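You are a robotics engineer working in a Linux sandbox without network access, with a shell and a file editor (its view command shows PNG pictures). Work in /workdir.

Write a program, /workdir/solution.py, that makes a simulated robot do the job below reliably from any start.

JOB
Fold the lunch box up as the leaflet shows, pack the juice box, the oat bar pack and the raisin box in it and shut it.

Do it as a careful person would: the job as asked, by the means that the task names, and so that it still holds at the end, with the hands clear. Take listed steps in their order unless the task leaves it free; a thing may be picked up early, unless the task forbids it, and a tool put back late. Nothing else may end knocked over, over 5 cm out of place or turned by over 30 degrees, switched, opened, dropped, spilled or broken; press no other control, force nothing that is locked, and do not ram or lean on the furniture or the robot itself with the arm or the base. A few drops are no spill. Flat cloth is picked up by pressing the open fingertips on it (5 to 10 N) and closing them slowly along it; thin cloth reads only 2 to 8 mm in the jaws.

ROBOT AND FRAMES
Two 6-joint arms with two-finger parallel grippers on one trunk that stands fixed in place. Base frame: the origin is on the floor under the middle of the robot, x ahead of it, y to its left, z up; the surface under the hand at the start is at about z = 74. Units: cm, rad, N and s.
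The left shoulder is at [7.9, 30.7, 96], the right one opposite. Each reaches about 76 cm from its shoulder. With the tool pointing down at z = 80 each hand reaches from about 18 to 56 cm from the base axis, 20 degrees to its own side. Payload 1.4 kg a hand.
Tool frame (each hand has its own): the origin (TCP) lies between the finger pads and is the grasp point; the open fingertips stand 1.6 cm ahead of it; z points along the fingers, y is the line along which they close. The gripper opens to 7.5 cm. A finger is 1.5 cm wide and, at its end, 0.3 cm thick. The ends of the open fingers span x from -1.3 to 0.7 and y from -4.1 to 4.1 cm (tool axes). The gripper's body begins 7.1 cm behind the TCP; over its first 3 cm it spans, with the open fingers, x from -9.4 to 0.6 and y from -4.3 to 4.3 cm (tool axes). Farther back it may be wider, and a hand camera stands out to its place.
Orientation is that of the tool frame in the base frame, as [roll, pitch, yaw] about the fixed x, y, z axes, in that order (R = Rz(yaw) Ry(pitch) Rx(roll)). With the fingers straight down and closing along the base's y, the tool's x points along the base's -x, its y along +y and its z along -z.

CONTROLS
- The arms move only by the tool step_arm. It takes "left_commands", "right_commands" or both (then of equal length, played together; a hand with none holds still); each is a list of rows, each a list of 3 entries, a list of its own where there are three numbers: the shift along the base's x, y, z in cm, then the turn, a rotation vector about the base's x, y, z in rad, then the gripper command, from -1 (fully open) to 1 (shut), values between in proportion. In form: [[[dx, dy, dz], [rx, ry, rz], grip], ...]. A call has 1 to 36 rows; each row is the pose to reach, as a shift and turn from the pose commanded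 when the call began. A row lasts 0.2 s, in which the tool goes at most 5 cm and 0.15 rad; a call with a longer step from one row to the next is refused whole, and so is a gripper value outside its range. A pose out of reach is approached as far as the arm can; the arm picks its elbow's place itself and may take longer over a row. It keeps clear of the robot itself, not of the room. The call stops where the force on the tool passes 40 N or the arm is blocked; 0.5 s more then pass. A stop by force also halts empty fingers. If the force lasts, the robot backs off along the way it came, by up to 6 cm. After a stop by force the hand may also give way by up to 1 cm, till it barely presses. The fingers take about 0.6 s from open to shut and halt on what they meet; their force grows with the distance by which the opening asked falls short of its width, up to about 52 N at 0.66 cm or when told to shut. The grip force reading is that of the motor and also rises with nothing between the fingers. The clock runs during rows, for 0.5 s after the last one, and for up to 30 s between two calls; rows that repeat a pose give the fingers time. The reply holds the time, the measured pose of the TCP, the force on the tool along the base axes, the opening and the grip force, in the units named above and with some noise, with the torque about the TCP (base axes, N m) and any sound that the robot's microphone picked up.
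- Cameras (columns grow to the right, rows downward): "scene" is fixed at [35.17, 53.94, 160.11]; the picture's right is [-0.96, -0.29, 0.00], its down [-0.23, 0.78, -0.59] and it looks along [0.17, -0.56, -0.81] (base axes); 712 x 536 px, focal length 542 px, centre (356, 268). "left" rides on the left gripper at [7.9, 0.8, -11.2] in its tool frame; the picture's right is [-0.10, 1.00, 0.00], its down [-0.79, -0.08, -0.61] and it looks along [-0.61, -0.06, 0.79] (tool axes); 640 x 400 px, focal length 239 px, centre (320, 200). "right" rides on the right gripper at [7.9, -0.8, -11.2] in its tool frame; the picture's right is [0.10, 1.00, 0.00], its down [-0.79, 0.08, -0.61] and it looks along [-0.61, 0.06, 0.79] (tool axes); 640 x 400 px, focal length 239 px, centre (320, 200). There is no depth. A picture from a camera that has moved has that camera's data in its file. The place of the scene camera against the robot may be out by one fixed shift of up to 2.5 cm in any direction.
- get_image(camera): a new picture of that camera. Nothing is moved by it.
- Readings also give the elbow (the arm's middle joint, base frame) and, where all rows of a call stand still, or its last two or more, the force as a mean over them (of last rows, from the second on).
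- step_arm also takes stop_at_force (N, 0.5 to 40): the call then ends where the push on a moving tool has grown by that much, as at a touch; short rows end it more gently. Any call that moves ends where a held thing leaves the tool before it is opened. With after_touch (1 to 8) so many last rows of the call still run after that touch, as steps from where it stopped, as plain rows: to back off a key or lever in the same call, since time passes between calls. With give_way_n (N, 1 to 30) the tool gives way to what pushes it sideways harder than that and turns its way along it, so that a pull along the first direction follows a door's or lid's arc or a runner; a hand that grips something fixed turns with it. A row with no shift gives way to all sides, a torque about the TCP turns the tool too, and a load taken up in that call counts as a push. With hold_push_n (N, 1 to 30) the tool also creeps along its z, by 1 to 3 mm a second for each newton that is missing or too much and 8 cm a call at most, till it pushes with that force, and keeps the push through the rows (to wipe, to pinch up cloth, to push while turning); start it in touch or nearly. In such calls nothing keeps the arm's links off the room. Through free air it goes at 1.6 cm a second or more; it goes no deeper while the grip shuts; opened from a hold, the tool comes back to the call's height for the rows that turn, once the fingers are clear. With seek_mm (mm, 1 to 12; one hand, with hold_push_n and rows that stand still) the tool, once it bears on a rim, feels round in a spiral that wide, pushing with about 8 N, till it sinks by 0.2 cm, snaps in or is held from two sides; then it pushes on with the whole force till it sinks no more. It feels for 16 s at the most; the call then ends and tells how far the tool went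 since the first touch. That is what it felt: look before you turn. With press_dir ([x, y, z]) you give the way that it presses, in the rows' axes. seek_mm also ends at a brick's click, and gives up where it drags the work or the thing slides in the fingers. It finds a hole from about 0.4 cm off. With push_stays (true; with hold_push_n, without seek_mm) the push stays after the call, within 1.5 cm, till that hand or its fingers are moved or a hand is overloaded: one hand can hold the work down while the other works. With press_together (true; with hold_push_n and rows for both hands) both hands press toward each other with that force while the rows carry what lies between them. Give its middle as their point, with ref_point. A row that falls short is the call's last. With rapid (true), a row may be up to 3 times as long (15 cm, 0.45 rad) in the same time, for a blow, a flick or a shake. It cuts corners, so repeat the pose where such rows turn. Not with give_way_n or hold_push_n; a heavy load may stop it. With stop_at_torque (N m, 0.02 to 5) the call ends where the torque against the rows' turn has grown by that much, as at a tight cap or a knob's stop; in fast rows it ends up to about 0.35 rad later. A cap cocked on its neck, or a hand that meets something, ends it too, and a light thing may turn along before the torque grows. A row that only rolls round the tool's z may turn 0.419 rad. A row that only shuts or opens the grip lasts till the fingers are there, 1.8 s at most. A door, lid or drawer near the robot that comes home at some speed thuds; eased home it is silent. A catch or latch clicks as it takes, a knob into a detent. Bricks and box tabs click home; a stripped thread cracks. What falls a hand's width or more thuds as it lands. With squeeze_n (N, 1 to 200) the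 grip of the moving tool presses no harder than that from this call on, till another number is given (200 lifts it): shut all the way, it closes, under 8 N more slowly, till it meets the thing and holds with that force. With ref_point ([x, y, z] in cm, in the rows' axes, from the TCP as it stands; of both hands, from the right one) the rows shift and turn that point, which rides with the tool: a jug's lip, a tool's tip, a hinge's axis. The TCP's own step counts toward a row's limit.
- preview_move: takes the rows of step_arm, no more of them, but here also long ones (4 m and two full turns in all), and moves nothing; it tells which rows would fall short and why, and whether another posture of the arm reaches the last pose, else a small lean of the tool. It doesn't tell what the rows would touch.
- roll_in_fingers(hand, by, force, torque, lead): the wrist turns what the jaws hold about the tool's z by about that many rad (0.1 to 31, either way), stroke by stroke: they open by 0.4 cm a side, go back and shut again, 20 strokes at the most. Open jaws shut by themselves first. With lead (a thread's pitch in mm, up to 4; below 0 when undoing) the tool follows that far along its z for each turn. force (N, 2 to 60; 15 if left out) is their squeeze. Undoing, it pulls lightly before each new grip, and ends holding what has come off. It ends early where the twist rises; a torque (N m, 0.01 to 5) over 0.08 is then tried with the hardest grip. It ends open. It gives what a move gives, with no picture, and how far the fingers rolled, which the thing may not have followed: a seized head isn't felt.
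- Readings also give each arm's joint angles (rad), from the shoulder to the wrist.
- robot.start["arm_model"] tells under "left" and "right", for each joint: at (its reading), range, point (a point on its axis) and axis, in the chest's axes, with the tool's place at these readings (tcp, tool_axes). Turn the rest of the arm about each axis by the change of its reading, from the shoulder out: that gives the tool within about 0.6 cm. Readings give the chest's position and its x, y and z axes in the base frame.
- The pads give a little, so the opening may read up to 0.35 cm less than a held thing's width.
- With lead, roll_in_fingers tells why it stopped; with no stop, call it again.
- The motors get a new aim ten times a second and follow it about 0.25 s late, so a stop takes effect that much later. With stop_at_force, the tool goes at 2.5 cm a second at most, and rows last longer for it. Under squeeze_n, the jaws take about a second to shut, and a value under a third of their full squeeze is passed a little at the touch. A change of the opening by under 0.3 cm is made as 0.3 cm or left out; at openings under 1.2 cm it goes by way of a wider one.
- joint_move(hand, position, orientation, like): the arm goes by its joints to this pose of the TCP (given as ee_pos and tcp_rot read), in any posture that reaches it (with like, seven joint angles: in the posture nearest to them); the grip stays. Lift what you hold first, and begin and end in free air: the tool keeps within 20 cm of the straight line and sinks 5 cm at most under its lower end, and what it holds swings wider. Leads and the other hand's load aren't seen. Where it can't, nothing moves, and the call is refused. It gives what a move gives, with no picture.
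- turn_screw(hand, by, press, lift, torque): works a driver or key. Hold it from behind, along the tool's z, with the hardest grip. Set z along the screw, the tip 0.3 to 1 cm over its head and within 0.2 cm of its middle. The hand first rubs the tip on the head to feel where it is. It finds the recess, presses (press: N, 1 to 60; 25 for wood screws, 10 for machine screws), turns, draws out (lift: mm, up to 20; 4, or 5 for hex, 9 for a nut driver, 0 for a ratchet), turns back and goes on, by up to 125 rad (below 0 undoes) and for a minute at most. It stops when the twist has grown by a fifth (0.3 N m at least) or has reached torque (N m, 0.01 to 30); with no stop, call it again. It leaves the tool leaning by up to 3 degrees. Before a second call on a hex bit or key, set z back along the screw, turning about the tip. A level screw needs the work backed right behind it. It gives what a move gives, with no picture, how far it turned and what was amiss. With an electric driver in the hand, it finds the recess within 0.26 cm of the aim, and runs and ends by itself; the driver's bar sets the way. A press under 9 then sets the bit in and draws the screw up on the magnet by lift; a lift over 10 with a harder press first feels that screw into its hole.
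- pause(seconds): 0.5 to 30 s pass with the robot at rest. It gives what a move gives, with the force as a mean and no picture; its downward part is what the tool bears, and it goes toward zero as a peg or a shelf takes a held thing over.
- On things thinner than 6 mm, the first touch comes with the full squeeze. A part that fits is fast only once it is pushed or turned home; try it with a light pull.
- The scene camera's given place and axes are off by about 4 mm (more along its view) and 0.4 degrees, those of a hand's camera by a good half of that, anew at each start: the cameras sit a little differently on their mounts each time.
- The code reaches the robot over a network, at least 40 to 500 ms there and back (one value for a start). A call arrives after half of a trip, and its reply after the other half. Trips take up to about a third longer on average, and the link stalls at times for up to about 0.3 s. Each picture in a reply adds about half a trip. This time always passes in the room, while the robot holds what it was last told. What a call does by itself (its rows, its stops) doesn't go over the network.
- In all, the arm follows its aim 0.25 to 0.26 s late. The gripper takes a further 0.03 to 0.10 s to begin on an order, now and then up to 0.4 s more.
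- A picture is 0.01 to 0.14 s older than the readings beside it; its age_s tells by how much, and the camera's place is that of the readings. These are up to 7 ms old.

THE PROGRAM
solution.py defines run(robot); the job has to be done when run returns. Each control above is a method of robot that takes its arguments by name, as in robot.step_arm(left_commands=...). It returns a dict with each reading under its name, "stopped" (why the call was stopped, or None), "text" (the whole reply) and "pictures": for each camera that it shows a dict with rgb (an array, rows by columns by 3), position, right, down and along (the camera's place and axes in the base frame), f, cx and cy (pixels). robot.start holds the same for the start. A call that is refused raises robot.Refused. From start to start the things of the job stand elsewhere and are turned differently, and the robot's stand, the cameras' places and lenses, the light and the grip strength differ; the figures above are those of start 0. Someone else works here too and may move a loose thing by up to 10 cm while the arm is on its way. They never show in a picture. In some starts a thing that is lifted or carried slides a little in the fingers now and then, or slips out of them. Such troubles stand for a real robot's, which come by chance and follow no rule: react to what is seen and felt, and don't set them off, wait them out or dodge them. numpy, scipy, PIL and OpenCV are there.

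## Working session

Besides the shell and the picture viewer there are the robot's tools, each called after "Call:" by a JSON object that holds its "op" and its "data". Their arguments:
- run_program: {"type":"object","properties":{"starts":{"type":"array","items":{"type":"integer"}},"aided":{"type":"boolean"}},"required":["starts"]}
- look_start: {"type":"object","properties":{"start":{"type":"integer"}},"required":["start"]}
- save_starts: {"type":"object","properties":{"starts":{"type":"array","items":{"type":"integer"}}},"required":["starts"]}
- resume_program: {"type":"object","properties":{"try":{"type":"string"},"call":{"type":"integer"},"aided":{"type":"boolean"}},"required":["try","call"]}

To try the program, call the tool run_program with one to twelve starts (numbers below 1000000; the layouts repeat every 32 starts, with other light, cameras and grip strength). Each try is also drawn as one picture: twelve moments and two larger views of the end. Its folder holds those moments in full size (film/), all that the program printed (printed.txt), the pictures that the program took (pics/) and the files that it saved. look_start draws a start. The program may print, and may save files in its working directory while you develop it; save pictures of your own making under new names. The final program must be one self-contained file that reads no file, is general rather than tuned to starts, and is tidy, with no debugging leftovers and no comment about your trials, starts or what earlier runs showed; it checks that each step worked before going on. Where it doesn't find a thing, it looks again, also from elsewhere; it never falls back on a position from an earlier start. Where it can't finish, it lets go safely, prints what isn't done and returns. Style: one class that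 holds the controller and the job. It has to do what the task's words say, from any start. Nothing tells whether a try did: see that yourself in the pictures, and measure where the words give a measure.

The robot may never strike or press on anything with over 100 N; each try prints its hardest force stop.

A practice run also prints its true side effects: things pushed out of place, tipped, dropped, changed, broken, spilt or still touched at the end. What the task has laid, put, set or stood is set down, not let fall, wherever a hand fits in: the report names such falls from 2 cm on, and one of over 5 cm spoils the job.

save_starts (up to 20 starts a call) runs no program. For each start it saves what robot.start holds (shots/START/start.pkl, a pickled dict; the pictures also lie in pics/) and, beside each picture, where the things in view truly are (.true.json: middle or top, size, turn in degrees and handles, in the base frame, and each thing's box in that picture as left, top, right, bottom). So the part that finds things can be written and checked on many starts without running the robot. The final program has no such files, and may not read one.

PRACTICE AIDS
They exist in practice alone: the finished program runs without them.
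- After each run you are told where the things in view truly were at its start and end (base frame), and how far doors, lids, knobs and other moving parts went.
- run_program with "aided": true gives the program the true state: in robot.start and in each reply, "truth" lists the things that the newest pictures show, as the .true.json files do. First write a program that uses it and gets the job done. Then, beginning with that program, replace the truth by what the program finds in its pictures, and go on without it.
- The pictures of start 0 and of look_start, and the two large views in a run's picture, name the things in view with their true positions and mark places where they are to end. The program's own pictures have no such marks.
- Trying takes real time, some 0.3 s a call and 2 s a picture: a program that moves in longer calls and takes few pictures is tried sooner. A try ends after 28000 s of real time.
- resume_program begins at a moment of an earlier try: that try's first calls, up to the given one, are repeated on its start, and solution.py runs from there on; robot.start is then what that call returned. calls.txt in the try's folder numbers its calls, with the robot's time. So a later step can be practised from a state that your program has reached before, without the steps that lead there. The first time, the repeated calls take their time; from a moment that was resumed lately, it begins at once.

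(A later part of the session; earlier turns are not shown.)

```bash
cd /workdir; df -h /workdir /tmp | cat; free -m; uptime; ps aux --sort=-%cpu | head -8 | cut -c1-200; du -sh runs; ls runs | grep ^107; for d in runs/107_*; do echo "== $d $(ls $d | wc -l)"; [ -f $d/log.txt ] && grep -vE "^ (sight|edge)|slip [0-9]" $d/log.txt | cut -c1-150 | tail -70; done
```

```text
Filesystem      Size  Used Avail Use% Mounted on
/dev/vda        252G  7.8G   74G  10% /
/dev/vda        252G  7.8G   74G  10% /
               total        used        free      shared  buff/cache   available
Mem:            3984         382        3229          13         615        3601
Swap:              0           0           0
 05:48:02 up 20:58,  0 users,  load average: 1.35, 13.28, 18.60
USER       PID %CPU %MEM    VSZ   RSS TTY      STAT START   TIME COMMAND
root        51  0.8  0.0      0     0 ?        S    Dec27  10:46 [kswapd0]
root         1  0.5  0.3  69804 14776 ?        S<Ll Dec27   7:25 /process_api --firecracker-init --addr 0.0.0.0:2024 --max-ws-buffer-size 32768 --block-local-connections --log-vsock-port 5002 --contro
root     15168  0.2  0.0      0     0 ?        I    05:44   0:00 [kdamond.0]
root     14869  0.2  0.0      0     0 ?        I    04:05   0:12 [kworker/0:2-cgroup_free]
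root     15163  0.1  0.0      0     0 ?        I    04:55   0:04 [kworker/1:0-mm_percpu_wq]
root     15172  0.0  0.0      0     0 ?        I    05:44   0:00 [kworker/0:1-events]
6.1G	runs
107_start1025
107_start1026
107_start1029
107_start1034
107_start1038
107_start1044
107_start1046
107_start1047
107_start1049
107_start1053
107_start1054
107_start1118
== runs/107_start1025 19
 look 260 r 125/150 box [ 39.4  15.4 -11.2] (39.6 15.7 -11.0 t0) 
 look 265 l 129/145 box [ 39.4  15.3 -11.1] (39.6 15.7 -11.0 t0) 
 decide 270 True [ 39.5  15.5 -11.7] (39.9 15.7 -12.0) Eb-=90(91.5)
== 8 the front wall call 273 t 860 real 1536 cpu 117
 look 275 l 84/90 box [ 39.5  15.5 -11.8] (39.9 15.7 -12.0 t0) 
 look 281 l 171/178 box [40.5  6.4 -1.3] (40.7 6.7 -1.0 t0) 
 look 282 r 171/225 box [40.4  6.3 -1.5] (40.7 6.7 -1.0 t0) 
 look 285 l 222/258 box [40.4  6.3 -1.5] (40.7 6.7 -1.0 t0) 
 look 290 r 89/162 BAD [40.4  6.3 -1.5] (40.7 6.7 -1.0 t0) 
 look 291 l 156/204 box [40.4  6.3 -1.5] (40.7 6.7 -1.0 t0) 
 decide 305 True [40.3  6.  -2.4] (40.7 6.7 -1.0) F=1(-0.0) R=1(5.4) I=22(17.1)
   ! 320 {'stopped': 'stopped in row 1 (right hand): the held thing left the tool; the commanded pose is now the measured one'}
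   ! 325 {'heard': 'click, click'}
 look 327 r 216/240 box [40.8  6.2 -1.7] (41.2 6.7 -2.0 t0) S-=92(90) R=90(86) I=90(93)
== 9 the far wing call 327 t 993 real 1821 cpu 133
 look 329 r 243/273 box [40.8  6.2 -1.7] (41.2 6.7 -2.0 t0) R=90(86) I=90(93)
 look 333 r 244/280 box [38.5 -0.4 -9. ] (38.8 0.2 -9.0 t0) R=90(84) I=90(95)
 look 335 r 63/69 box [38.5 -0.2 -9.1] (38.8 0.2 -9.0 t0) R=90(84)
 look 340 l 87/101 box [38.6 -0.3 -9.2] (38.8 0.2 -9.0 t0) 
 decide 350 True [38.7 -0.3 -8.9] (38.8 0.3 -9.0) R=90(84.5) I=90(94.9) W+=29(29.0)
 decide 356 True [38.7 -0.1 -9. ] (38.9 0.3 -9.0) R=90(84.4) I=90(95.0) W+=91(90.9)
== 10 the near wing call 359 t 1090 real 2013 cpu 143
 look 361 r 108/110 box [38.7 -0.  -8.9] (38.9 0.2 -9.0 t0) R=90(84) I=90(95)
 look 366 l 72/77 box [38.7 -0.1 -8.9] (38.9 0.3 -9.0 t0) 
 decide 376 True [38.7 -0.  -9.8] (38.9 0.5 -10.0) R=90(84.3) I=90(95.0) W-=35(34.8)
 decide 382 True [38.5  0.1 -9.8] (38.9 0.5 -10.0) R=90(84.3) I=90(95.0) W-=90(90.1)
== 11 the flap call 385 t 1168 real 2146 cpu 150
 look 387 r 160/184 box [38.6  0.2 -9.9] (38.8 0.4 -10.0 t0) R=90(84) I=90(95)
 look 392 l 126/139 box [38.6  0.2 -9.9] (38.9 0.5 -10.0 t0) R=90(84) I=90(95)
 decide 402 True [38.6  0.2 -9.8] (38.9 0.5 -10.0) R=90(84.1) I=90(95.2) Fl=33(31.9)
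 decide 408 True [38.7  0.3 -9.7] (38.9 0.5 -10.0) R=90(84.1) I=90(95.2) Fl=67(68.0)
== 12 the back wall call 411 t 1240 real 2283 cpu 160
 look 413 r 266/306 box [38.6  0.2 -9.8] (39.0 0.6 -10.0 t0) R=90(84) I=90(95)
 look 417 r 282/320 box [40.5 -0.3 -0.1] (40.8 0.2 0.0 t0) R=90(83) I=90(96)
 look 419 r 272/310 box [40.5 -0.3 -0.2] (40.8 0.2 0.0 t0) R=90(83) I=90(96)
 look 423 l 232/267 box [40.5 -0.4 -0.1] (40.8 -0.2 0.0 t0) R=90(82) I=90(98)
 decide 428 True [40.5 -0.4  0. ] (40.8 -0.3 0.0) R=90(82.1) I=90(98.3) B=19(54.4) L=-3(-2.7)
 look 434 r 226/282 box [40.5 -0.9  0.7] (40.8 -0.4 1.0 t0) R=90(81) I=90(98) B=39
Traceback (most recent call last):
  File "solution.py", line 2101, in run
    try: j.run()
         ~~~~~^^
  File "solution.py", line 1961, in run
    self.attempt(*step)
    ~~~~~~~~~~~~^^^^^^^
  File "solution.py", line 2012, in attempt
    return super().attempt(name,step,*a)
           ~~~~~~~~~~~~~~~^^^^^^^^^^^^^^
  File "solution.py", line 1927, in attempt
    return step()
  File "solution.py", line 1656, in raise_back
    self.park(*HANDS)
    ~~~~~~~~~^^^^^^^^
  File "solution.py", line 1032, in park
    self.move({hand: self.route(hand, self.parked(hand), 12) for hand in away}, rest=2)
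    ~~~~~~~~~^^^^^^^^^^^^^^^^^^^^^^^^^^^^^^^^^^^^^^^^^^^^^^^^^^^^^^^^^^^^^^^^^^^^^^^^^^
  File "solution.py", line 768, in move
    rows = rows[self.send(rows[:36], options) :]
                ~~~~~~~~~^^^^^^^^^^^^^^^^^^^^
  File "solution.py", line 2022, in send
    try: return super().send(rows,options)
                ~~~~~~~~~~~~^^^^^^^^^^^^^^
  File "solution.py", line 800, in send
    self.reading = self.robot.step_arm(**calls, **options)
                   ~~~~~~~~~~~~~~~~~~~^^^^^^^^^^^^^^^^^^^^
  File "solution.py", line 1993, in call
    if time.time()-s.t0>Spy.limit: raise TimeoutError('dev limit')
                                   ^^^^^^^^^^^^^^^^^^^^^^^^^^^^^^^
TimeoutError: dev limit

== runs/107_start1026 26
 look 125 l 130/142 box [ 39.7  15.  -14. ] (39.5 14.9 -14.0 t0) 
 decide 135 True [ 39.9  15.  -14.1] (39.7 14.9 -14.0) S-=28(29.2)
 decide 141 True [ 39.9  15.  -14.4] (39.7 14.9 -14.0) S-=92(89.7) Ef-=-13(-13.3) Eb-=-10(-13.2)
== 4 an ear call 144 t 436 real 701 cpu 60
 look 146 l 93/100 box [ 39.8  15.1 -14.2] (39.7 14.9 -14.0 t0) Eb-=-10(-13)
 look 152 l 102/111 box [ 38.4  16.  -14.4] (38.3 15.7 -14.0 t0) Eb-=-10(-13)
 look 153 r 266/312 box [ 38.4  16.  -14.4] (38.3 15.7 -14.0 t0) Eb-=-14
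   pin room 2.7
 look 156 r 265/299 box [ 38.4  16.  -14.4] (38.3 15.7 -14.0 t0) 
 look 161 l 161/216 box [ 38.4  15.9 -14.3] (38.4 15.9 -14.0 t0) 
 decide 166 True [ 38.4  16.  -14.3] (38.4 15.9 -14.0) Ef+=90(89.9)
== 5 an ear call 169 t 508 real 834 cpu 75
 look 171 r 228/237 box [ 38.3  16.  -14.3] (38.4 15.9 -14.0 t0) 
 look 176 l 128/204 box [ 38.3  16.  -14.3] (38.4 15.9 -14.0 t0) 
 decide 181 True [ 38.4  16.  -14.4] (38.5 15.9 -14.0) Eb+=92(92.8)
== 6 an ear call 184 t 561 real 941 cpu 85
 look 186 r 225/279 box [ 38.4  16.  -14.3] (38.5 15.9 -14.0 t0) 
 look 191 l 102/144 box [ 38.3  16.  -14.3] (38.5 15.9 -14.0 t0) 
 decide 196 True [ 38.2  15.9 -13.8] (38.2 16.0 -14.0) Ef-=89(88.9)
== 7 an ear call 199 t 612 real 1037 cpu 95
 look 201 r 196/218 box [ 38.1  16.  -13.8] (38.2 16.0 -14.0 t0) 
 look 206 l 139/158 box [ 38.1  16.  -13.8] (38.2 16.0 -14.0 t0) 
 decide 211 True [ 38.4  16.1 -14.9] (38.7 15.9 -15.0) Eb-=91(91.6)
== 8 the front wall call 214 t 663 real 1143 cpu 105
 look 216 l 80/85 box [ 38.5  16.1 -15.1] (38.7 15.9 -15.0 t0) 
 look 222 l 157/168 box [38.2  6.6 -2. ] (38.3 6.4 -2.0 t0) 
 look 223 r 211/257 box [38.2  6.4 -2.1] (38.3 6.4 -2.0 t0) 
 look 226 l 238/281 box [38.2  6.4 -2.1] (38.3 6.4 -2.0 t0) 
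 look 231 r 127/176 box [38.1  6.4 -2.1] (38.3 6.4 -2.0 t0) 
 decide 245 True [38.1  6.2 -1.9] (38.3 6.5 -2.0) F=-0(0.1) R=1(7.4) I=19(10.4)
   ! 262 {'heard': 'click, click'}
 look 265 r 220/247 box [39.   6.1 -1. ] (39.0 6.4 -1.0 t0) 
== 9 the far wing call 265 t 790 real 1431 cpu 120
 look 267 r 246/278 box [38.9  6.2 -1.1] (39.0 6.4 -1.0 t0) 
 look 271 r 246/279 box [36.5 -0.4 -9. ] (36.6 -0.2 -9.0 t0) 
 look 273 r 92/105 box [36.5 -0.1 -9.1] (36.6 -0.2 -9.0 t0) 
 look 278 l 91/113 box [36.5 -0.2 -9.1] (36.7 -0.2 -9.0 t0) 
 decide 288 True [36.6 -0.1 -8.4] (36.8 -0.1 -8.0) W+=36(35.3)
 decide 294 True [36.6 -0.  -8.4] (36.8 -0.1 -8.0) W+=90(89.7)
== 10 the near wing call 297 t 885 real 1617 cpu 131
 look 299 r 102/107 box [36.7  0.  -8.4] (36.8 -0.1 -8.0 t0) 
 look 304 l 77/79 box [36.7  0.  -8.4] (36.8 -0.1 -8.0 t0) 
 decide 314 True [36.7  0.1 -9.2] (36.8 0.0 -9.0) W-=35(35.9)
 decide 320 True [36.6  0.2 -9.1] (36.8 0.0 -9.0) W-=91(90.4)
== 11 the flap call 323 t 964 real 1773 cpu 141
 look 325 r 185/209 box [36.6  0.2 -9.2] (36.7 0.0 -9.0 t0) 
 look 330 l 130/145 box [36.6  0.2 -9.2] (36.7 0.1 -9.0 t0) 
 decide 340 True [36.6  0.3 -9.1] (36.7 0.1 -9.0) Fl=35(33.2)
 decide 346 True [36.5  0.3 -9.1] (36.8 0.1 -9.0) Fl=67(67.6)
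== 12 the back wall call 349 t 1037 real 1935 cpu 150
 look 351 r 250/285 box [36.5  0.2 -9.1] (36.8 0.2 -9.0 t0) 
 look 355 r 293/331 box [38.5  0.1  0.3] (38.7 0.2 0.0 t0) 
 look 357 r 288/323 box [38.5  0.1  0.4] (38.7 0.2 0.0 t0) 
 look 361 l 244/284 box [38.5  0.1  0.4] (38.7 0.1 0.0 t0) 
 decide 366 True [38.5  0.1  0.6] (38.7 0.0 1.0) B=18(0.0) L=-2(-10.7)
 look 372 r 227/276 box [38.5  0.1  0.6] (38.7 0.0 1.0 t0) B=39 L=2(0)
 decide 379 True [38.5  0.1  0.7] (38.7 0.0 1.0) B=40(40.1) L=1(0.2)
== 13 packing the juice box call 379 t 1154 real 2181 cpu 178
 look 387 r 166/219 box [38.6  0.   0.7] (38.7 0.0 1.0 t0) 
 look 392 r 243/283 box [38.6  0.   0.7] (38.7 0.0 1.0 t0) 
== 14 packing the oat bar pack call 392 t 1208 real 2254 cpu 181
 look 400 r 153/197 box [38.6  0.   0.7] (38.7 0.0 1.0 t0) 
 look 405 r 273/312 box [38.7  0.   0.8] (39.1 0.0 1.0 t0) 
== 15 packing the raisin box call 405 t 1248 real 2306 cpu 183
 look 413 r 146/173 box [38.7  0.   0.8] (39.1 0.0 1.0 t0) 
 look 418 r 261/297 box [38.7  0.   0.9] (39.1 0.0 1.0 t0) 
== 16 shutting the lid call 418 t 1288 real 2354 cpu 186
 look 420 r 326/364 box [38.7 -0.   0.9] (39.1 0.0 1.0 t0) 
 decide 437 True [39.  -0.   2.4] (39.0 -0.4 3.0) B=92(88.2) L=87(92.8) Fl=67(87.2)
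The lunch box is folded, packed and shut.
== runs/107_start1029 18
 look 262 r 177/207 box [ 38.4  15.7 -10.8] (38.7 15.6 -11.0 t0) 
 look 267 l 120/148 box [ 38.4  15.7 -10.7] (38.7 15.6 -11.0 t0) 
 decide 272 True [ 38.6  15.7 -11.7] (39.1 15.4 -12.0) Eb-=72(91.5)
 look 274 l 261/294 box [ 38.6  15.7 -11.8] (39.1 15.4 -12.0 t0) Eb-=72(92)
 decide 279 True [ 38.7  15.6 -12.1] (39.2 15.4 -13.0) Eb-=92(91.6)
== 8 the front wall call 282 t 908 real 1719 cpu 140
 look 284 l 84/92 box [ 38.8  15.6 -12.4] (39.2 15.4 -13.0 t0) 
 look 290 l 158/177 box [38.2  6.8 -3. ] (38.5 6.7 -3.0 t0) 
 look 291 r 194/235 box [38.2  6.7 -3. ] (38.5 6.7 -3.0 t0) 
 look 294 l 239/283 box [38.2  6.7 -3. ] (38.5 6.7 -3.0 t0) 
 look 299 r 108/159 box [38.2  6.7 -3. ] (38.5 6.7 -3.0 t0) 
 decide 313 True [38.2  6.4 -2.4] (38.5 6.7 -3.0) F=1(6.5) R=1(4.4) I=25(12.2)
   ! 328 {'stopped': 'stopped in row 1 (right hand): the held thing left the tool; the commanded pose is now the measured one'}
   ! 336 {'heard': 'click, click'}
 look 338 r 192/217 box [38.7  6.5 -1.3] (38.9 6.7 -2.0 t0) R=90(86) I=90(93)
== 9 the far wing call 338 t 1035 real 2028 cpu 156
 look 340 r 241/275 box [38.6  6.6 -1.3] (38.9 6.7 -2.0 t0) R=90(86) I=90(93)
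 look 344 r 242/273 box [36.3 -0.2 -8.7] (36.6 0.0 -9.0 t0) R=90(84) I=90(95)
 look 346 r 89/100 box [36.3 -0.1 -8.7] (36.6 0.0 -9.0 t0) R=90(84)
 look 351 l 98/113 box [36.3 -0.  -8.6] (36.6 0.0 -9.0 t0) I=90(95)
 decide 361 True [36.4  0.1 -7.9] (36.7 0.1 -8.0) R=90(84.5) I=90(94.9) W+=36(37.0)
 decide 367 True [36.4  0.  -7.9] (36.7 0.1 -8.0) R=90(84.4) I=90(94.9) W+=91(91.1)
== 10 the near wing call 370 t 1127 real 2216 cpu 168
 look 372 r 268/301 box [36.4  0.  -7.9] (36.7 0.1 -8.0 t0) R=90(84) I=90(95)
 look 376 r 261/297 box [35.3 -0.  -8.9] (35.6 0.0 -9.0 t0) R=90(83) I=90(96)
 look 378 r 103/107 box [35.3  0.  -9. ] (35.6 0.0 -9.0 t0) R=90(83) I=90(96)
 look 383 l 67/70 box [35.3  0.  -9. ] (35.6 0.0 -9.0 t0) I=90(96)
 decide 393 True [ 35.4   0.  -10.5] (35.5 0.1 -11.0) R=90(83.3) I=90(96.1) W-=33(32.8)
  INJECT crease W-
 decide 399 True [ 35.4   0.1 -10.6] (35.5 0.1 -11.0) R=90(83.3) I=90(96.1) W-=81(32.8)
 decide 405 True [ 35.3   0.2 -10.7] (35.5 0.1 -11.0) R=90(83.3) I=90(96.2) W-=81(32.7)
== 11 the flap call 408 t 1254 real 2432 cpu 183
Traceback (most recent call last):
  File "solution.py", line 2101, in run
    try: j.run()
         ~~~~~^^
  File "solution.py", line 1961, in run
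    self.attempt(*step)
    ~~~~~~~~~~~~^^^^^^^
  File "solution.py", line 2012, in attempt
    return super().attempt(name,step,*a)
           ~~~~~~~~~~~~~~~^^^^^^^^^^^^^^
  File "solution.py", line 1927, in attempt
    return step()
  File "solution.py", line 1396, in fold_up
    self.hold_down("right", *self.plan_fold(fold))
    ~~~~~~~~~~~~~~^^^^^^^^^^^^^^^^^^^^^^^^^^^^^^^^
  File "solution.py", line 2015, in hold_down
    return super().hold_down(hand,best,room,*a)
           ~~~~~~~~~~~~~~~~~^^^^^^^^^^^^^^^^^^^
  File "solution.py", line 1168, in hold_down
    self.approach({hand: best._replace(push=NO_PUSH)})
    ~~~~~~~~~~~~~^^^^^^^^^^^^^^^^^^^^^^^^^^^^^^^^^^^^^
  File "solution.py", line 1122, in approach
    self.move({hand: self.route(hand, raised(aim, height), height + 2) for hand, aim in aims.items()}, rest=2)
    ~~~~~~~~~^^^^^^^^^^^^^^^^^^^^^^^^^^^^^^^^^^^^^^^^^^^^^^^^^^^^^^^^^^^^^^^^^^^^^^^^^^^^^^^^^^^^^^^^^^^^^^^^^
  File "solution.py", line 768, in move
    rows = rows[self.send(rows[:36], options) :]
                ~~~~~~~~~^^^^^^^^^^^^^^^^^^^^
  File "solution.py", line 2022, in send
    try: return super().send(rows,options)
                ~~~~~~~~~~~~^^^^^^^^^^^^^^
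  File "solution.py", line 800, in send
    self.reading = self.robot.step_arm(**calls, **options)
                   ~~~~~~~~~~~~~~~~~~~^^^^^^^^^^^^^^^^^^^^
  File "solution.py", line 1993, in call
    if time.time()-s.t0>Spy.limit: raise TimeoutError('dev limit')
                                   ^^^^^^^^^^^^^^^^^^^^^^^^^^^^^^^
TimeoutError: dev limit

== runs/107_start1034 19
 look 234 l 141/175 box [ 40.4  15.9 -16.8] (40.6 15.7 -17.0 t0) Eb-=1(-13)
 decide 239 True [ 40.4  15.9 -16.8] (40.6 15.7 -17.0) Eb-=89(-12.8)
== 8 the front wall call 242 t 814 real 1480 cpu 123
 look 244 l 84/85 box [ 40.4  15.9 -16.8] (40.6 15.7 -17.0 t0) 
 look 250 l 150/171 box [40.2  6.7 -1.8] (40.3 6.5 -2.0 t0) Eb-=89(-13)
 look 251 r 179/216 box [40.1  6.5 -1.9] (40.3 6.5 -2.0 t0) Eb-=89(-13)
 look 254 l 171/205 box [40.1  6.5 -2. ] (40.3 6.5 -2.0 t0) Eb-=90(-13)
 look 259 r 115/176 BAD [40.1  6.5 -2. ] (40.3 6.5 -2.0 t0) Eb-=90(-13)
 look 260 l 47/156 BAD [40.1  6.5 -2. ] (40.3 6.5 -2.0 t0) Eb-=90(-13)
 look 261 s 166/218 box [40.3  6.6 -1.9] (40.3 6.5 -2.0 t0) Eb-=90(-13)
 decide 275 True [40.   6.2 -2.1] (40.3 6.5 -2.0) Eb-=90(-13.1) F=-0(0.0) R=1(7.9) I=21(12.5)
   ! 288 {'stopped': 'stopped in row 1 (right hand): the held thing left the tool; the commanded pose is now the measured one'}
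   ! 295 {'heard': 'click, click'}
 look 298 r 171/218 box [41.1  6.3 -1. ] (40.9 6.1 -1.0 t0) Eb-=90(-13)
== 9 the far wing call 298 t 939 real 1760 cpu 141
 look 300 r 212/276 box [40.9  6.2 -1.1] (40.9 6.1 -1.0 t0) Eb-=90(-13)
 look 304 r 221/283 box [38.3 -0.2 -8.6] (38.5 -0.2 -9.0 t0) Eb-=90(-13)
< truncated lines 261-608 >
....0 t0) 
 look 288 l 240/284 box [38.3  6.8 -3.6] (38.4 7.0 -3.0 t0) 
 look 293 r 109/162 box [38.3  6.8 -3.6] (38.4 7.0 -3.0 t0) Eb-=92(89)
 decide 307 True [38.3  6.4 -3. ] (38.4 6.9 -3.0) Eb-=92(87.9) F=0(3.0) R=1(4.9) I=23(13.6)
   ! 336 {'heard': 'click, click'}
 look 339 r 189/229 box [39.5  6.6 -2.5] (39.7 7.0 -2.0 t0) Eb-=92(88)
== 9 the far wing call 339 t 1070 real 1995 cpu 169
 look 341 r 233/274 box [39.5  6.7 -2.5] (39.7 7.0 -2.0 t0) Eb-=92(88)
 look 345 r 198/243 box [36.6 -0.1 -9. ] (36.7 0.2 -9.0 t0) Eb-=92(88) R=90(87)
 look 347 r 79/100 box [36.6  0.1 -9.1] (36.7 0.2 -9.0 t0) Eb-=92(88) R=90(87)
 look 352 l 112/117 box [36.6  0.  -9.1] (36.7 0.2 -9.0 t0) Eb-=92(88)
 decide 362 True [36.7  0.1 -8.8] (36.8 0.2 -9.0) Eb-=92(87.6) W+=30(29.6)
 decide 368 True [36.8  0.1 -8.8] (36.8 0.2 -9.0) Eb-=92(87.6) W+=89(88.8)
== 10 the near wing call 371 t 1166 real 2177 cpu 181
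 look 373 r 97/101 box [36.7  0.1 -8.9] (36.8 0.2 -9.0 t0) Eb-=92(88) R=90(86)
 look 378 l 76/78 box [36.7  0.1 -8.9] (36.8 0.3 -9.0 t0) Eb-=92(88) R=90(86)
 decide 388 True [ 36.8   0.1 -10.6] (36.8 0.3 -11.0) Eb-=92(87.6) W-=29(28.9)
 decide 394 True [ 36.7   0.1 -10.7] (36.8 0.3 -11.0) Eb-=92(87.6) W-=92(91.5)
== 11 the flap call 397 t 1245 real 2305 cpu 191
 look 399 r 242/311 box [ 36.7   0.3 -10.8] (36.8 0.3 -11.0 t0) Eb-=92(88) R=90(86)
 look 404 l 125/136 box [ 36.7   0.2 -10.8] (36.8 0.3 -11.0 t0) Eb-=92(88) I=90(93)
 decide 414 True [ 36.6   0.3 -10.8] (36.8 0.3 -11.0) Eb-=92(87.6) Fl=34(30.9)
  INJECT crease Fl
Traceback (most recent call last):
  File "solution.py", line 2101, in run
    try: j.run()
         ~~~~~^^
  File "solution.py", line 1961, in run
    self.attempt(*step)
    ~~~~~~~~~~~~^^^^^^^
  File "solution.py", line 2012, in attempt
    return super().attempt(name,step,*a)
           ~~~~~~~~~~~~~~~^^^^^^^^^^^^^^
  File "solution.py", line 1927, in attempt
    return step()
  File "solution.py", line 1399, in fold_up
    self.crease(fold, fold.farthest, fold.wait)
    ~~~~~~~~~~~^^^^^^^^^^^^^^^^^^^^^^^^^^^^^^^^
  File "solution.py", line 2090, in crease
    try: super().crease(fold,*a)
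         ~~~~~~~~~~~~~~^^^^^^^^^
  File "solution.py", line 1411, in crease
    self.travel("left", raised(outside, 5), 7)
    ~~~~~~~~~~~^^^^^^^^^^^^^^^^^^^^^^^^^^^^^^^
  File "solution.py", line 889, in travel
    self.move({hand: max(routes, key=room)}, **options)
    ~~~~~~~~~^^^^^^^^^^^^^^^^^^^^^^^^^^^^^^^^^^^^^^^^^^
  File "solution.py", line 768, in move
    rows = rows[self.send(rows[:36], options) :]
                ~~~~~~~~~^^^^^^^^^^^^^^^^^^^^
  File "solution.py", line 2022, in send
    try: return super().send(rows,options)
                ~~~~~~~~~~~~^^^^^^^^^^^^^^
  File "solution.py", line 800, in send
    self.reading = self.robot.step_arm(**calls, **options)
                   ~~~~~~~~~~~~~~~~~~~^^^^^^^^^^^^^^^^^^^^
  File "solution.py", line 1993, in call
    if time.time()-s.t0>Spy.limit: raise TimeoutError('dev limit')
                                   ^^^^^^^^^^^^^^^^^^^^^^^^^^^^^^^
TimeoutError: dev limit

== runs/107_start1053 16
 look 271 r 102/124 box [ 40.4  14.8 -13.3] (40.5 15.0 -13.0 t0) Ef-=2(-40) Eb-=0(-34)
  INJECT ear Eb+
 look 276 l 121/212 BAD [ 40.4  14.8 -13.3] (40.5 15.0 -13.0 t0) Ef-=2(-40)
 look 277 r 68/100 box [ 40.   14.4 -12.9] (40.5 15.0 -13.0 t0) Ef-=2(-40)
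 decide 282 True [ 40.2  14.6 -13.1] (40.5 15.0 -13.0) Ef-=2(-40.0) Eb-=0(-33.6) Eb+=-0(-1.3)
 look 284 l 88/185 BAD [ 40.2  14.6 -13.1] (40.5 15.0 -13.0 t0) Ef-=2(-40)
 look 285 r 75/100 box [ 40.2  14.5 -13.1] (40.5 15.0 -13.0 t0) Ef-=2(-40)
 decide 290 True [ 40.1  14.7 -12.3] (40.2 15.0 -12.0) Ef-=2(-40.0) Eb-=-0(-33.6) Eb+=89(91.0)
== 6 an ear call 293 t 1018 real 1901 cpu 153
 look 295 r 177/249 box [ 40.   14.8 -12.4] (40.2 15.0 -12.0 t0) Ef-=2(-40) Eb-=0(-34)
 look 300 l 118/149 box [ 40.1  14.8 -12.5] (40.2 15.0 -12.0 t0) Ef-=1(-40) Eb-=0(-34)
 decide 305 True [ 39.9  14.8 -12.7] (40.2 15.0 -12.0) Ef-=90(-36.4) Eb-=0(-33.5)
== 7 an ear call 308 t 1065 real 1990 cpu 162
 look 310 r 106/144 box [ 40.   14.8 -12.4] (40.2 15.0 -12.0 t0) Ef-=90(-36) Eb-=1(-34)
 look 315 l 135/167 box [ 40.   14.8 -12.5] (40.2 15.0 -12.0 t0) Ef-=90(-36) Eb-=1(-34)
 decide 320 True [ 40.1  14.9 -12.4] (40.2 15.0 -12.0) Ef-=90(-36.4) Eb-=0(-27.4)
 look 322 l 130/163 box [ 40.1  14.9 -12.4] (40.2 15.0 -12.0 t0) Ef-=90(-36) Eb-=1(-27)
 decide 327 True [ 40.2  14.9 -12.5] (40.2 15.0 -12.0) S-=87(96.6) Ef-=90(-36.4) Eb-=89(-9.1)
== 8 the front wall call 330 t 1152 real 2164 cpu 174
 look 332 l 89/92 box [ 40.2  14.9 -12.6] (40.2 15.0 -12.0 t0) S-=87(97) Ef-=90(-36)
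 look 338 l 153/177 box [40.3  6.8 -2. ] (40.2 6.8 -2.0 t0) Ef-=90(-36) Eb-=89(-9)
 look 339 r 161/221 box [40.2  6.7 -2.3] (40.2 6.8 -2.0 t0) Ef-=90(-36) Eb-=89(-9)
 look 342 l 120/190 box [40.2  6.6 -2.2] (40.2 6.8 -2.0 t0) S-=88(95) Ef-=90(-36) Eb-=89(-9)
 look 347 r 92/150 box [40.1  6.6 -2.2] (40.3 6.7 -2.0 t0) Ef-=90(-36) Eb-=89(-4)
 decide 361 True [40.2  6.4 -2. ] (40.3 6.7 -2.0) Ef-=90(-36.4) Eb-=89(-3.0) F=0(-0.0) R=1(4.0) I=21(20.6)
   ! 376 {'stopped': 'stopped in row 1 (right hand): the held thing left the tool; the commanded pose is now the measured one'}
   ! 388 {'heard': 'click, click'}
 look 391 r 191/251 box [41.6  6.7 -1.1] (41.8 6.9 -1.0 t0) Ef-=90(-38) Eb-=89(-10)
== 9 the far wing call 391 t 1317 real 4924 cpu 417
Traceback (most recent call last):
  File "solution.py", line 2101, in run
    try: j.run()
         ~~~~~^^
  File "solution.py", line 1961, in run
    self.attempt(*step)
    ~~~~~~~~~~~~^^^^^^^
  File "solution.py", line 2012, in attempt
    return super().attempt(name,step,*a)
           ~~~~~~~~~~~~~~~^^^^^^^^^^^^^^
  File "solution.py", line 1927, in attempt
    return step()
  File "solution.py", line 1395, in fold_up
    self.bring(fold.place, *(self.swing(fold.panel, fold.catch_at, fold.length + beyond, 0) for beyond in (0, 3.5)))
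    ~~~~~~~~~~^^^^^^^^^^^^^^^^^^^^^^^^^^^^^^^^^^^^^^^^^^^^^^^^^^^^^^^^^^^^^^^^^^^^^^^^^^^^^^^^^^^^^^^^^^^^^^^^^^^^^^
  File "solution.py", line 1312, in bring
    self.draw_box(place)
    ~~~~~~~~~~~~~^^^^^^^
  File "solution.py", line 1274, in draw_box
    self.take_wall()
    ~~~~~~~~~~~~~~^^
  File "solution.py", line 1261, in take_wall
    self.travel("right", raised(self.wall_grip(4), 6), rest=2)
    ~~~~~~~~~~~^^^^^^^^^^^^^^^^^^^^^^^^^^^^^^^^^^^^^^^^^^^^^^^
  File "solution.py", line 889, in travel
    self.move({hand: max(routes, key=room)}, **options)
    ~~~~~~~~~^^^^^^^^^^^^^^^^^^^^^^^^^^^^^^^^^^^^^^^^^^
  File "solution.py", line 768, in move
    rows = rows[self.send(rows[:36], options) :]
                ~~~~~~~~~^^^^^^^^^^^^^^^^^^^^
  File "solution.py", line 2022, in send
    try: return super().send(rows,options)
                ~~~~~~~~~~~~^^^^^^^^^^^^^^
  File "solution.py", line 800, in send
    self.reading = self.robot.step_arm(**calls, **options)
                   ~~~~~~~~~~~~~~~~~~~^^^^^^^^^^^^^^^^^^^^
  File "solution.py", line 1993, in call
    if time.time()-s.t0>Spy.limit: raise TimeoutError('dev limit')
                                   ^^^^^^^^^^^^^^^^^^^^^^^^^^^^^^^
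TimeoutError: dev limit

== runs/107_start1054 21
 decide 147 True [36.9 19.9 -9.3] (37.1 19.7 -9.0) S-=92(89.7) Ef-=-12(-13.2) Eb-=-10(-13.2)
== 4 an ear call 150 t 440 real 669 cpu 54
   pin room 2.8
 look 152 r 139/192 box [36.9 19.7 -9.1] (37.1 19.7 -9.0 t0) Eb-=-10(-13) Ef+=-7(-11)
  INJECT ear Ef+
 look 157 l 173/240 box [36.9 19.7 -9.1] (37.1 19.7 -9.0 t0) Eb-=-12 Ef+=-7(-11)
 decide 162 True [37.  19.7 -9. ] (37.1 19.7 -9.0) Ef+=-8(-10.9)
 look 164 l 160/196 box [37.  19.6 -9.1] (37.1 19.7 -9.0 t0) 
 decide 169 True [ 37.6  19.6 -11.8] (38.2 19.8 -12.0) Ef+=92(88.4)
== 5 an ear call 172 t 529 real 841 cpu 69
 look 174 r 198/243 box [ 37.7  19.6 -12.2] (38.2 19.8 -12.0 t0) Ef+=91(88)
 look 179 l 132/190 box [ 37.8  19.7 -12.4] (38.2 19.8 -12.0 t0) 
 decide 184 True [ 37.9  19.8 -12.7] (38.2 19.8 -12.0) Eb+=90(91.6)
== 6 an ear call 187 t 578 real 941 cpu 77
 look 189 r 203/263 box [ 37.9  19.8 -12.5] (38.2 19.8 -12.0 t0) 
 look 194 l 105/140 box [ 37.9  19.7 -12.5] (38.2 19.8 -12.0 t0) 
 decide 199 True [ 37.6  19.7 -12. ] (37.6 19.9 -12.0) Ef-=88(88.3)
== 7 an ear call 202 t 627 real 1034 cpu 87
 look 204 r 197/227 box [ 37.5  19.7 -11.9] (37.6 19.9 -12.0 t0) 
  INJECT ear Eb-
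 look 209 l 140/157 box [ 37.4  19.8 -11.8] (37.6 19.9 -12.0 t0) 
 decide 214 True [ 37.3  19.9 -11.7] (37.6 19.9 -12.0) Eb-=-14(-13.0)
 look 216 l 127/149 box [ 37.3  19.9 -11.7] (37.6 19.9 -12.0 t0) 
 decide 221 True [ 37.2  19.9 -11.6] (37.5 19.9 -11.0) Eb-=93(93.3)
== 8 the front wall call 224 t 716 real 1223 cpu 99
 look 226 l 83/91 box [ 37.3  19.9 -11.7] (37.5 19.9 -11.0 t0) 
 look 232 l 145/171 box [36.5  7.5 -3.3] (36.9 7.7 -3.0 t0) 
 look 233 r 129/206 box [36.5  7.4 -3.3] (36.9 7.7 -3.0 t0) 
 look 236 l 203/232 box [36.6  7.4 -3.3] (36.9 7.7 -3.0 t0) S-=93(90)
 look 241 r 106/179 BAD [36.6  7.4 -3.3] (36.9 7.7 -3.0 t0) S-=93(90)
 look 242 l 97/152 BAD [36.6  7.4 -3.3] (36.9 7.7 -3.0 t0) S-=93(90)
 look 243 s 183/241 box [36.6  7.5 -3.4] (36.9 7.7 -3.0 t0) S-=93(90)
 decide 257 True [36.5  7.1 -2.7] (36.9 7.7 -3.0) F=-0(0.0) R=1(7.5) I=20(11.6)
   ! 273 {'heard': 'click, click'}
 look 276 r 217/239 box [37.   7.  -1.7] (37.3 7.4 -2.0 t0) 
== 9 the far wing call 276 t 843 real 1518 cpu 119
 look 278 r 239/275 box [37.   7.1 -1.8] (37.3 7.4 -2.0 t0) 
 look 282 r 242/274 box [33.2  3.8 -2.9] (33.6 4.2 -3.0 t0) 
   pin room 1.9
 look 284 r 59/73 box [33.2  3.9 -2.9] (33.6 4.2 -3.0 t0) 
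 look 289 l 63/79 box [33.2  3.9 -3. ] (33.6 4.2 -3.0 t0) 
 decide 299 True [33.3  3.9 -2.3] (33.7 4.1 -2.0) W+=36(35.7)
 decide 305 True [33.3  3.9 -2.3] (33.7 4.1 -2.0) W+=91(91.2)
== 10 the near wing call 308 t 934 real 1694 cpu 131
 look 310 r 246/275 box [33.3  3.9 -2.2] (33.7 4.2 -2.0 t0) 
 look 314 r 250/293 box [36.5 -0.2 -8.4] (36.8 0.2 -8.0 t0) 
 look 316 r 90/102 box [36.5 -0.1 -8.3] (36.8 0.2 -8.0 t0) 
 look 321 l 71/77 box [36.5 -0.1 -8.4] (36.8 0.2 -8.0 t0) 
 decide 331 True [ 36.6  -0.1 -10.6] (36.8 0.1 -11.0) W-=28(26.9)
 decide 337 True [ 36.4  -0.1 -10.7] (36.7 0.1 -11.0) W-=90(89.8)
== 11 the flap call 340 t 1026 real 1893 cpu 142
 look 342 r 274/305 box [ 36.4   0.  -10.9] (36.7 0.2 -11.0 t0) 
 look 347 l 120/132 box [ 36.4   0.  -10.9] (36.7 0.2 -11.0 t0) 
 decide 357 True [ 36.4   0.  -10.9] (36.7 0.2 -11.0) Fl=34(31.9)
 decide 363 True [ 36.4   0.1 -10.8] (36.7 0.2 -11.0) Fl=68(67.9)
== 12 the back wall call 366 t 1097 real 2027 cpu 152
 look 368 r 273/322 box [ 36.4  -0.1 -10.8] (36.7 0.2 -11.0 t0) 
 look 372 r 268/317 box [38.7  0.2 -0.2] (39.0 0.5 0.0 t0) 
 look 374 r 257/304 box [38.7  0.2 -0.2] (39.0 0.5 0.0 t0) 
 look 378 l 232/277 box [38.6  0.2 -0.3] (39.0 0.7 0.0 t0) 
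 decide 383 True [38.6  0.2 -0.1] (38.8 0.5 0.0) B=17(-0.2) L=-2(-10.5)
 look 389 r 212/276 box [38.5  0.2 -0.1] (38.8 0.4 0.0 t0) B=38
 decide 396 True [38.6  0.2 -0.1] (38.8 0.4 0.0) B=38(40.3) L=3(0.2)
== 13 packing the juice box call 396 t 1210 real 2283 cpu 179
 look 404 r 131/184 box [38.6  0.1 -0.1] (38.8 0.4 0.0 t0) 
 look 409 r 194/258 box [38.6  0.1 -0.1] (38.8 0.4 0.0 t0) 
== 14 packing the oat bar pack call 409 t 1264 real 2348 cpu 183
 look 417 r 118/157 box [38.6  0.1 -0.1] (38.8 0.4 0.0 t0) L=4(0)
 look 422 r 214/266 box [38.7  0.1 -0. ] (39.0 0.4 0.0 t0) 
== 15 packing the raisin box call 422 t 1304 real 2393 cpu 186
== runs/107_start1118 21
== 9 the far wing call 274 t 854 real 1521 cpu 121
 look 276 r 234/276 box [38.3  6.7 -1. ] (38.6 7.2 -1.0 t0) 
 look 280 r 244/275 box [33.3  4.1 -3. ] (33.6 4.5 -3.0 t0) 
   pin room 2.5
 look 282 r 71/76 box [33.4  4.2 -3.2] (33.6 4.5 -3.0 t0) 
 look 287 l 74/88 box [33.4  4.2 -3.2] (33.6 4.6 -3.0 t0) 
 decide 297 True [33.4  4.2 -2.7] (33.8 4.6 -3.0) W+=31(30.6)
 decide 303 True [33.5  4.2 -2.7] (33.8 4.6 -3.0) W+=91(91.2)
== 10 the near wing call 306 t 947 real 1696 cpu 131
 look 308 r 261/294 box [33.5  4.2 -2.6] (33.8 4.6 -3.0 t0) 
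 look 312 r 258/294 box [36.6 -0.1 -8.9] (36.8 0.4 -9.0 t0) 
 look 314 r 95/100 box [36.6 -0.  -8.9] (36.8 0.4 -9.0 t0) 
 look 319 l 71/80 box [36.6 -0.  -9. ] (36.8 0.4 -9.0 t0) 
 decide 329 True [ 36.7  -0.1 -10.6] (36.9 0.3 -11.0) W-=28(28.0)
  INJECT crease W-
 decide 335 True [ 36.6  -0.1 -10.6] (36.9 0.3 -11.0) W-=29(28.0)
 decide 341 True [ 36.5  -0.2 -10.7] (36.8 0.3 -11.0) W-=104(103.7)
== 11 the flap call 344 t 1080 real 1978 cpu 144
 look 346 r 277/309 box [ 36.6   0.1 -10.8] (36.8 0.3 -11.0 t0) 
 look 351 l 127/136 box [ 36.6   0.  -10.7] (36.8 0.4 -11.0 t0) 
 decide 361 True [ 36.6   0.1 -10.8] (36.8 0.3 -11.0) Fl=32(30.5)
 decide 367 True [ 36.5   0.  -10.7] (36.8 0.3 -11.0) Fl=67(68.2)
== 12 the back wall call 370 t 1152 real 2104 cpu 153
 look 372 r 281/325 box [ 36.5  -0.1 -10.7] (36.8 0.4 -11.0 t0) 
 look 376 r 289/326 box [38.7 -0.1 -0.3] (38.9 0.5 0.0 t0) 
 look 378 r 278/317 box [38.7 -0.1 -0.3] (38.9 0.5 0.0 t0) 
 look 382 l 280/323 box [38.7 -0.1 -0.3] (38.9 0.3 0.0 t0) 
 decide 387 True [38.7 -0.2 -0.4] (38.9 0.1 0.0) B=18(54.4) L=-2(-2.8) W-=104(91.7)
 look 393 r 222/277 box [38.7 -0.2 -0.4] (38.9 0.1 0.0 t0) B=38 L=4(0) W-=104(92)
 decide 400 True [38.8 -0.2 -0.4] (38.9 0.1 0.0) B=40(40.1) L=0(0.2) W-=104(91.7)
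== 13 packing the juice box call 400 t 1268 real 2354 cpu 179
 look 408 r 138/196 box [38.8 -0.3 -0.4] (38.9 0.1 0.0 t0) 
 look 413 r 213/277 box [38.8 -0.3 -0.4] (39.1 0.1 0.0 t0) W-=104(92)
== 14 packing the oat bar pack call 413 t 1325 real 4952 cpu 435
Traceback (most recent call last):
  File "solution.py", line 2101, in run
    try: j.run()
         ~~~~~^^
  File "solution.py", line 1961, in run
    self.attempt(*step)
    ~~~~~~~~~~~~^^^^^^^
  File "solution.py", line 2012, in attempt
    return super().attempt(name,step,*a)
           ~~~~~~~~~~~~~~~^^^^^^^^^^^^^^
  File "solution.py", line 1927, in attempt
    return step()
  File "solution.py", line 1886, in stow
    place = self.locate(pack)
  File "solution.py", line 1736, in locate
    sighting = self.sight_at(pack, spot)
  File "solution.py", line 1727, in sight_at
    self.travel("right", aim, 14, rest=3)
    ~~~~~~~~~~~^^^^^^^^^^^^^^^^^^^^^^^^^^
  File "solution.py", line 889, in travel
    self.move({hand: max(routes, key=room)}, **options)
    ~~~~~~~~~^^^^^^^^^^^^^^^^^^^^^^^^^^^^^^^^^^^^^^^^^^
  File "solution.py", line 768, in move
    rows = rows[self.send(rows[:36], options) :]
                ~~~~~~~~~^^^^^^^^^^^^^^^^^^^^
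  File "solution.py", line 2022, in send
    try: return super().send(rows,options)
                ~~~~~~~~~~~~^^^^^^^^^^^^^^
  File "solution.py", line 800, in send
    self.reading = self.robot.step_arm(**calls, **options)
                   ~~~~~~~~~~~~~~~~~~~^^^^^^^^^^^^^^^^^^^^
  File "solution.py", line 1993, in call
    if time.time()-s.t0>Spy.limit: raise TimeoutError('dev limit')
                                   ^^^^^^^^^^^^^^^^^^^^^^^^^^^^^^^
TimeoutError: dev limit
```

```bash
cd /workdir && for d in runs/107_*; do echo "== ${d: -4} $(grep '^==' $d/log.txt | tail -1 | cut -c4-6)"; grep -E "INJECT|decide|Trouble" $d/log.txt | awk '/INJECT/{printf "\n  %s:",$3; n=2; next} /Trouble/{printf "\n  T %s",substr($0,14,70); next} n>0{n--; sub(/.*\) *$/,"&"); s=$0; sub(/^ decide /,"",s); sub(/ True \[[^]]*\] (\([^)]*\)|None)/,"",s); gsub(/ [RI]=[^ ]*/,"",s); printf " [%s]",s}'; echo; done; ls runs/107_*/log.pkl | wc -l; sed -n '/== 3 /,/== 5 /p' runs/107_start1053/log.txt | cut -c1-120 | grep -v slip | head -24
```

```text
== 1025 12 

  T the far side: a panel's edge could not be lifted
== 1026 16 

== 1029 11 

  T putting the oat bar pack aside: it slipped out of the fingers
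  T putting the juice box aside: it slipped out of the fingers
  T putting the juice box aside: the juice box is not in the jaws
  Eb+: [212 Eb+=-8(-8.7)]
  Eb+: [219 Eb+=-8(-8.7)]
  T an ear: an ear does not stay in [230 Eb+=-8(-8.7)]
  W-: [399 W-=81(32.8)] [405 W-=81(32.7)]
== 1034 12 

  S-: [137 S-=29(31.8) S+=81(87.3) Ef-=0(-0.0) Eb-=0(0.1)] [143 S-=32(94.4) S+=81(87.3) Ef-=0(-33.4) Eb-=0(-32.4)]
  T the near side: a panel does not stay up
  Eb-: [239 Eb-=89(-12.8)] [275 Eb-=90(-13.1) F=-0(0.0)]
== 1038 15 

  S+: [87 S+=30(29.9) Ef+=-0(-0.0) Eb+=0(0.0)] [93 S+=89(90.4) Ef+=-9(-16.0) Eb+=-10(-15.9)]
  Ef-: [164 Ef-=-13(-12.0)] [171 Ef-=91(92.4)]
  Eb-: [186 Eb-=-13(-11.7)]
  Eb-: [193 Eb-=-13(-11.7)]
  T an ear: an ear does not stay in [204 Eb-=-12(-11.7)]
== 1044 15 

  Eb+: [151 Eb+=-9(-10.2)] [158 Eb+=91(92.3)]
== 1046 14 

  T the near side: left hand out of reach, approached as far as the arm ca
== 1047 11 

  T putting the raisin box aside: it slipped out of the fingers
  S+: [171 S+=37(35.7) Ef+=-0(0.0) Eb+=-0(0.1)] [177 S+=89(90.2) Ef+=-12(-15.1) Eb+=-10(-15.1)]
  S-: [213 S-=27(27.9) Ef-=0(0.1) Eb-=1(0.1)]
  S-: [219 S-=27(27.9) Ef-=0(0.1) Eb-=1(0.1)]
  T the near side: a panel does not stay up [230 S-=27(27.9)]
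== 1049 11 

  T an ear: an ear does not stay in
  Eb+: [211 Eb+=1(-0.5)]
  Eb+: [219 Eb+=1(-0.5)]
  T an ear: an ear does not stay in [230 Eb+=-8(-0.5)]
  Fl:
== 1053 9 t

  T the far side: stopped in row 5 (left hand): the arm was blocked (hand 
  S-: [185 S-=36(37.5) Ef-=-0(0.0) Eb-=1(0.1)] [191 S-=34(95.3) Ef-=0(-36.5) Eb-=1(-32.7)]
  T the near side: a panel does not stay up
  Ef+: [235 S-=81(96.3) Ef-=2(-40.1) Eb-=1(-33.7) Ef+=-1(-1.6)] [243 S-=81(96.2) Ef-=2(-40.1) Eb-=1(-33.7) Ef+=-1(91.4)]
  T an ear: an ear does not stay in
  Eb+: [282 Ef-=2(-40.0) Eb-=0(-33.6) Eb+=-0(-1.3)] [290 Ef-=2(-40.0) Eb-=-0(-33.6) Eb+=89(91.0)]
== 1054 15 

  T putting the juice box aside: it slipped out of the fingers
  Ef+: [162 Ef+=-8(-10.9)] [169 Ef+=92(88.4)]
  Eb-: [214 Eb-=-14(-13.0)] [221 Eb-=93(93.3)]
== 1118 14 

  Ef+: [146 Ef+=-7(-10.0)]
  Ef+: [153 Ef+=-8(-10.0)]
  T an ear: an ear does not stay in [164 Ef+=-8(-10.0)]
  W-: [335 W-=29(28.0)] [341 W-=104(103.7)]
11
== 3 the near side call 162 t 490 real 802 cpu 69
   pin room 2.5
 look 164 r 166/196 box [ 40.   14.9 -11.4] (39.9 15.0 -11.0 t0) S+=83(87) Eb+=-10(-2)
 look 169 l 103/142 box [ 40.   14.8 -11.3] (39.9 15.0 -11.0 t0) S+=84(87) Eb+=-7(-2)
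 decide 179 True [ 40.1  14.8 -11.4] (40.0 15.0 -11.0) S-=35(37.5) Eb+=-6(-1.5)
  INJECT crease S-
 decide 185 True [ 40.   14.6 -11.2] (39.9 15.0 -11.0) S-=36(37.5) Ef-=-0(0.0) Eb-=1(0.1)
 decide 191 True [ 39.9  14.6 -10.9] (39.9 15.0 -11.0) S-=34(95.3) Ef-=0(-36.5) Eb-=1(-32.7)
Trouble with the near side: a panel does not stay up
 decide 202 True [ 40.   14.6 -11.4] (39.9 15.0 -11.0) S-=67(95.3) Ef-=1(-36.5) Eb-=0(-32.7)
   pin room 2.1
 look 204 r 120/175 box [ 40.   14.7 -11.3] (39.9 15.0 -11.0 t0) S-=67(95) Ef-=1(-36) Eb-=1(-33)
 decide 213 True [ 39.9  14.5 -11.3] (39.9 15.0 -11.0) S-=79(95.3) Ef-=2(-36.5) Eb-=1(-32.6)
 decide 219 True [ 39.9  14.6 -11.2] (39.9 15.0 -11.0) S-=80(96.3) Ef-=2(-40.2) Eb-=1(-33.8)
== 4 an ear call 222 t 751 real 1289 cpu 111
 look 224 r 124/164 box [ 39.8  14.7 -11.2] (39.9 15.0 -11.0 t0) S-=80(96) Ef-=2(-40) Eb-=1(-34)
  INJECT ear Ef+
 look 229 l 136/261 BAD [ 39.8  14.7 -11.2] (39.8 15.0 -11.0 t0) S-=80(96) Ef-=2(-40) Eb-=1(-34)
 look 230 r 117/154 box [ 39.6  14.6 -11.4] (39.8 15.0 -11.0 t0) S-=81(96) Ef-=2(-40) Eb-=1(-34)
 decide 235 True [ 39.6  14.6 -11.4] (39.8 15.0 -11.0) S-=81(96.3) Ef-=2(-40.1) Eb-=1(-33.7) Ef+=-1(-1.6)
 look 237 l 116/207 BAD [ 39.6  14.6 -11.4] (39.8 15.0 -11.0 t0) S-=81(96) Ef-=2(-40) Eb-=1(-34)
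 look 238 r 125/153 box [ 39.5  14.6 -11.4] (39.8 15.0 -11.0 t0) S-=81(96) Ef-=2(-40) Eb-=1(-34)
 decide 243 True [ 39.8  14.5 -12.8] (40.4 14.9 -13.0) S-=81(96.2) Ef-=2(-40.1) Eb-=1(-33.7) Ef+=-1(91.4)
Trouble with an ear: an ear does not stay in
```

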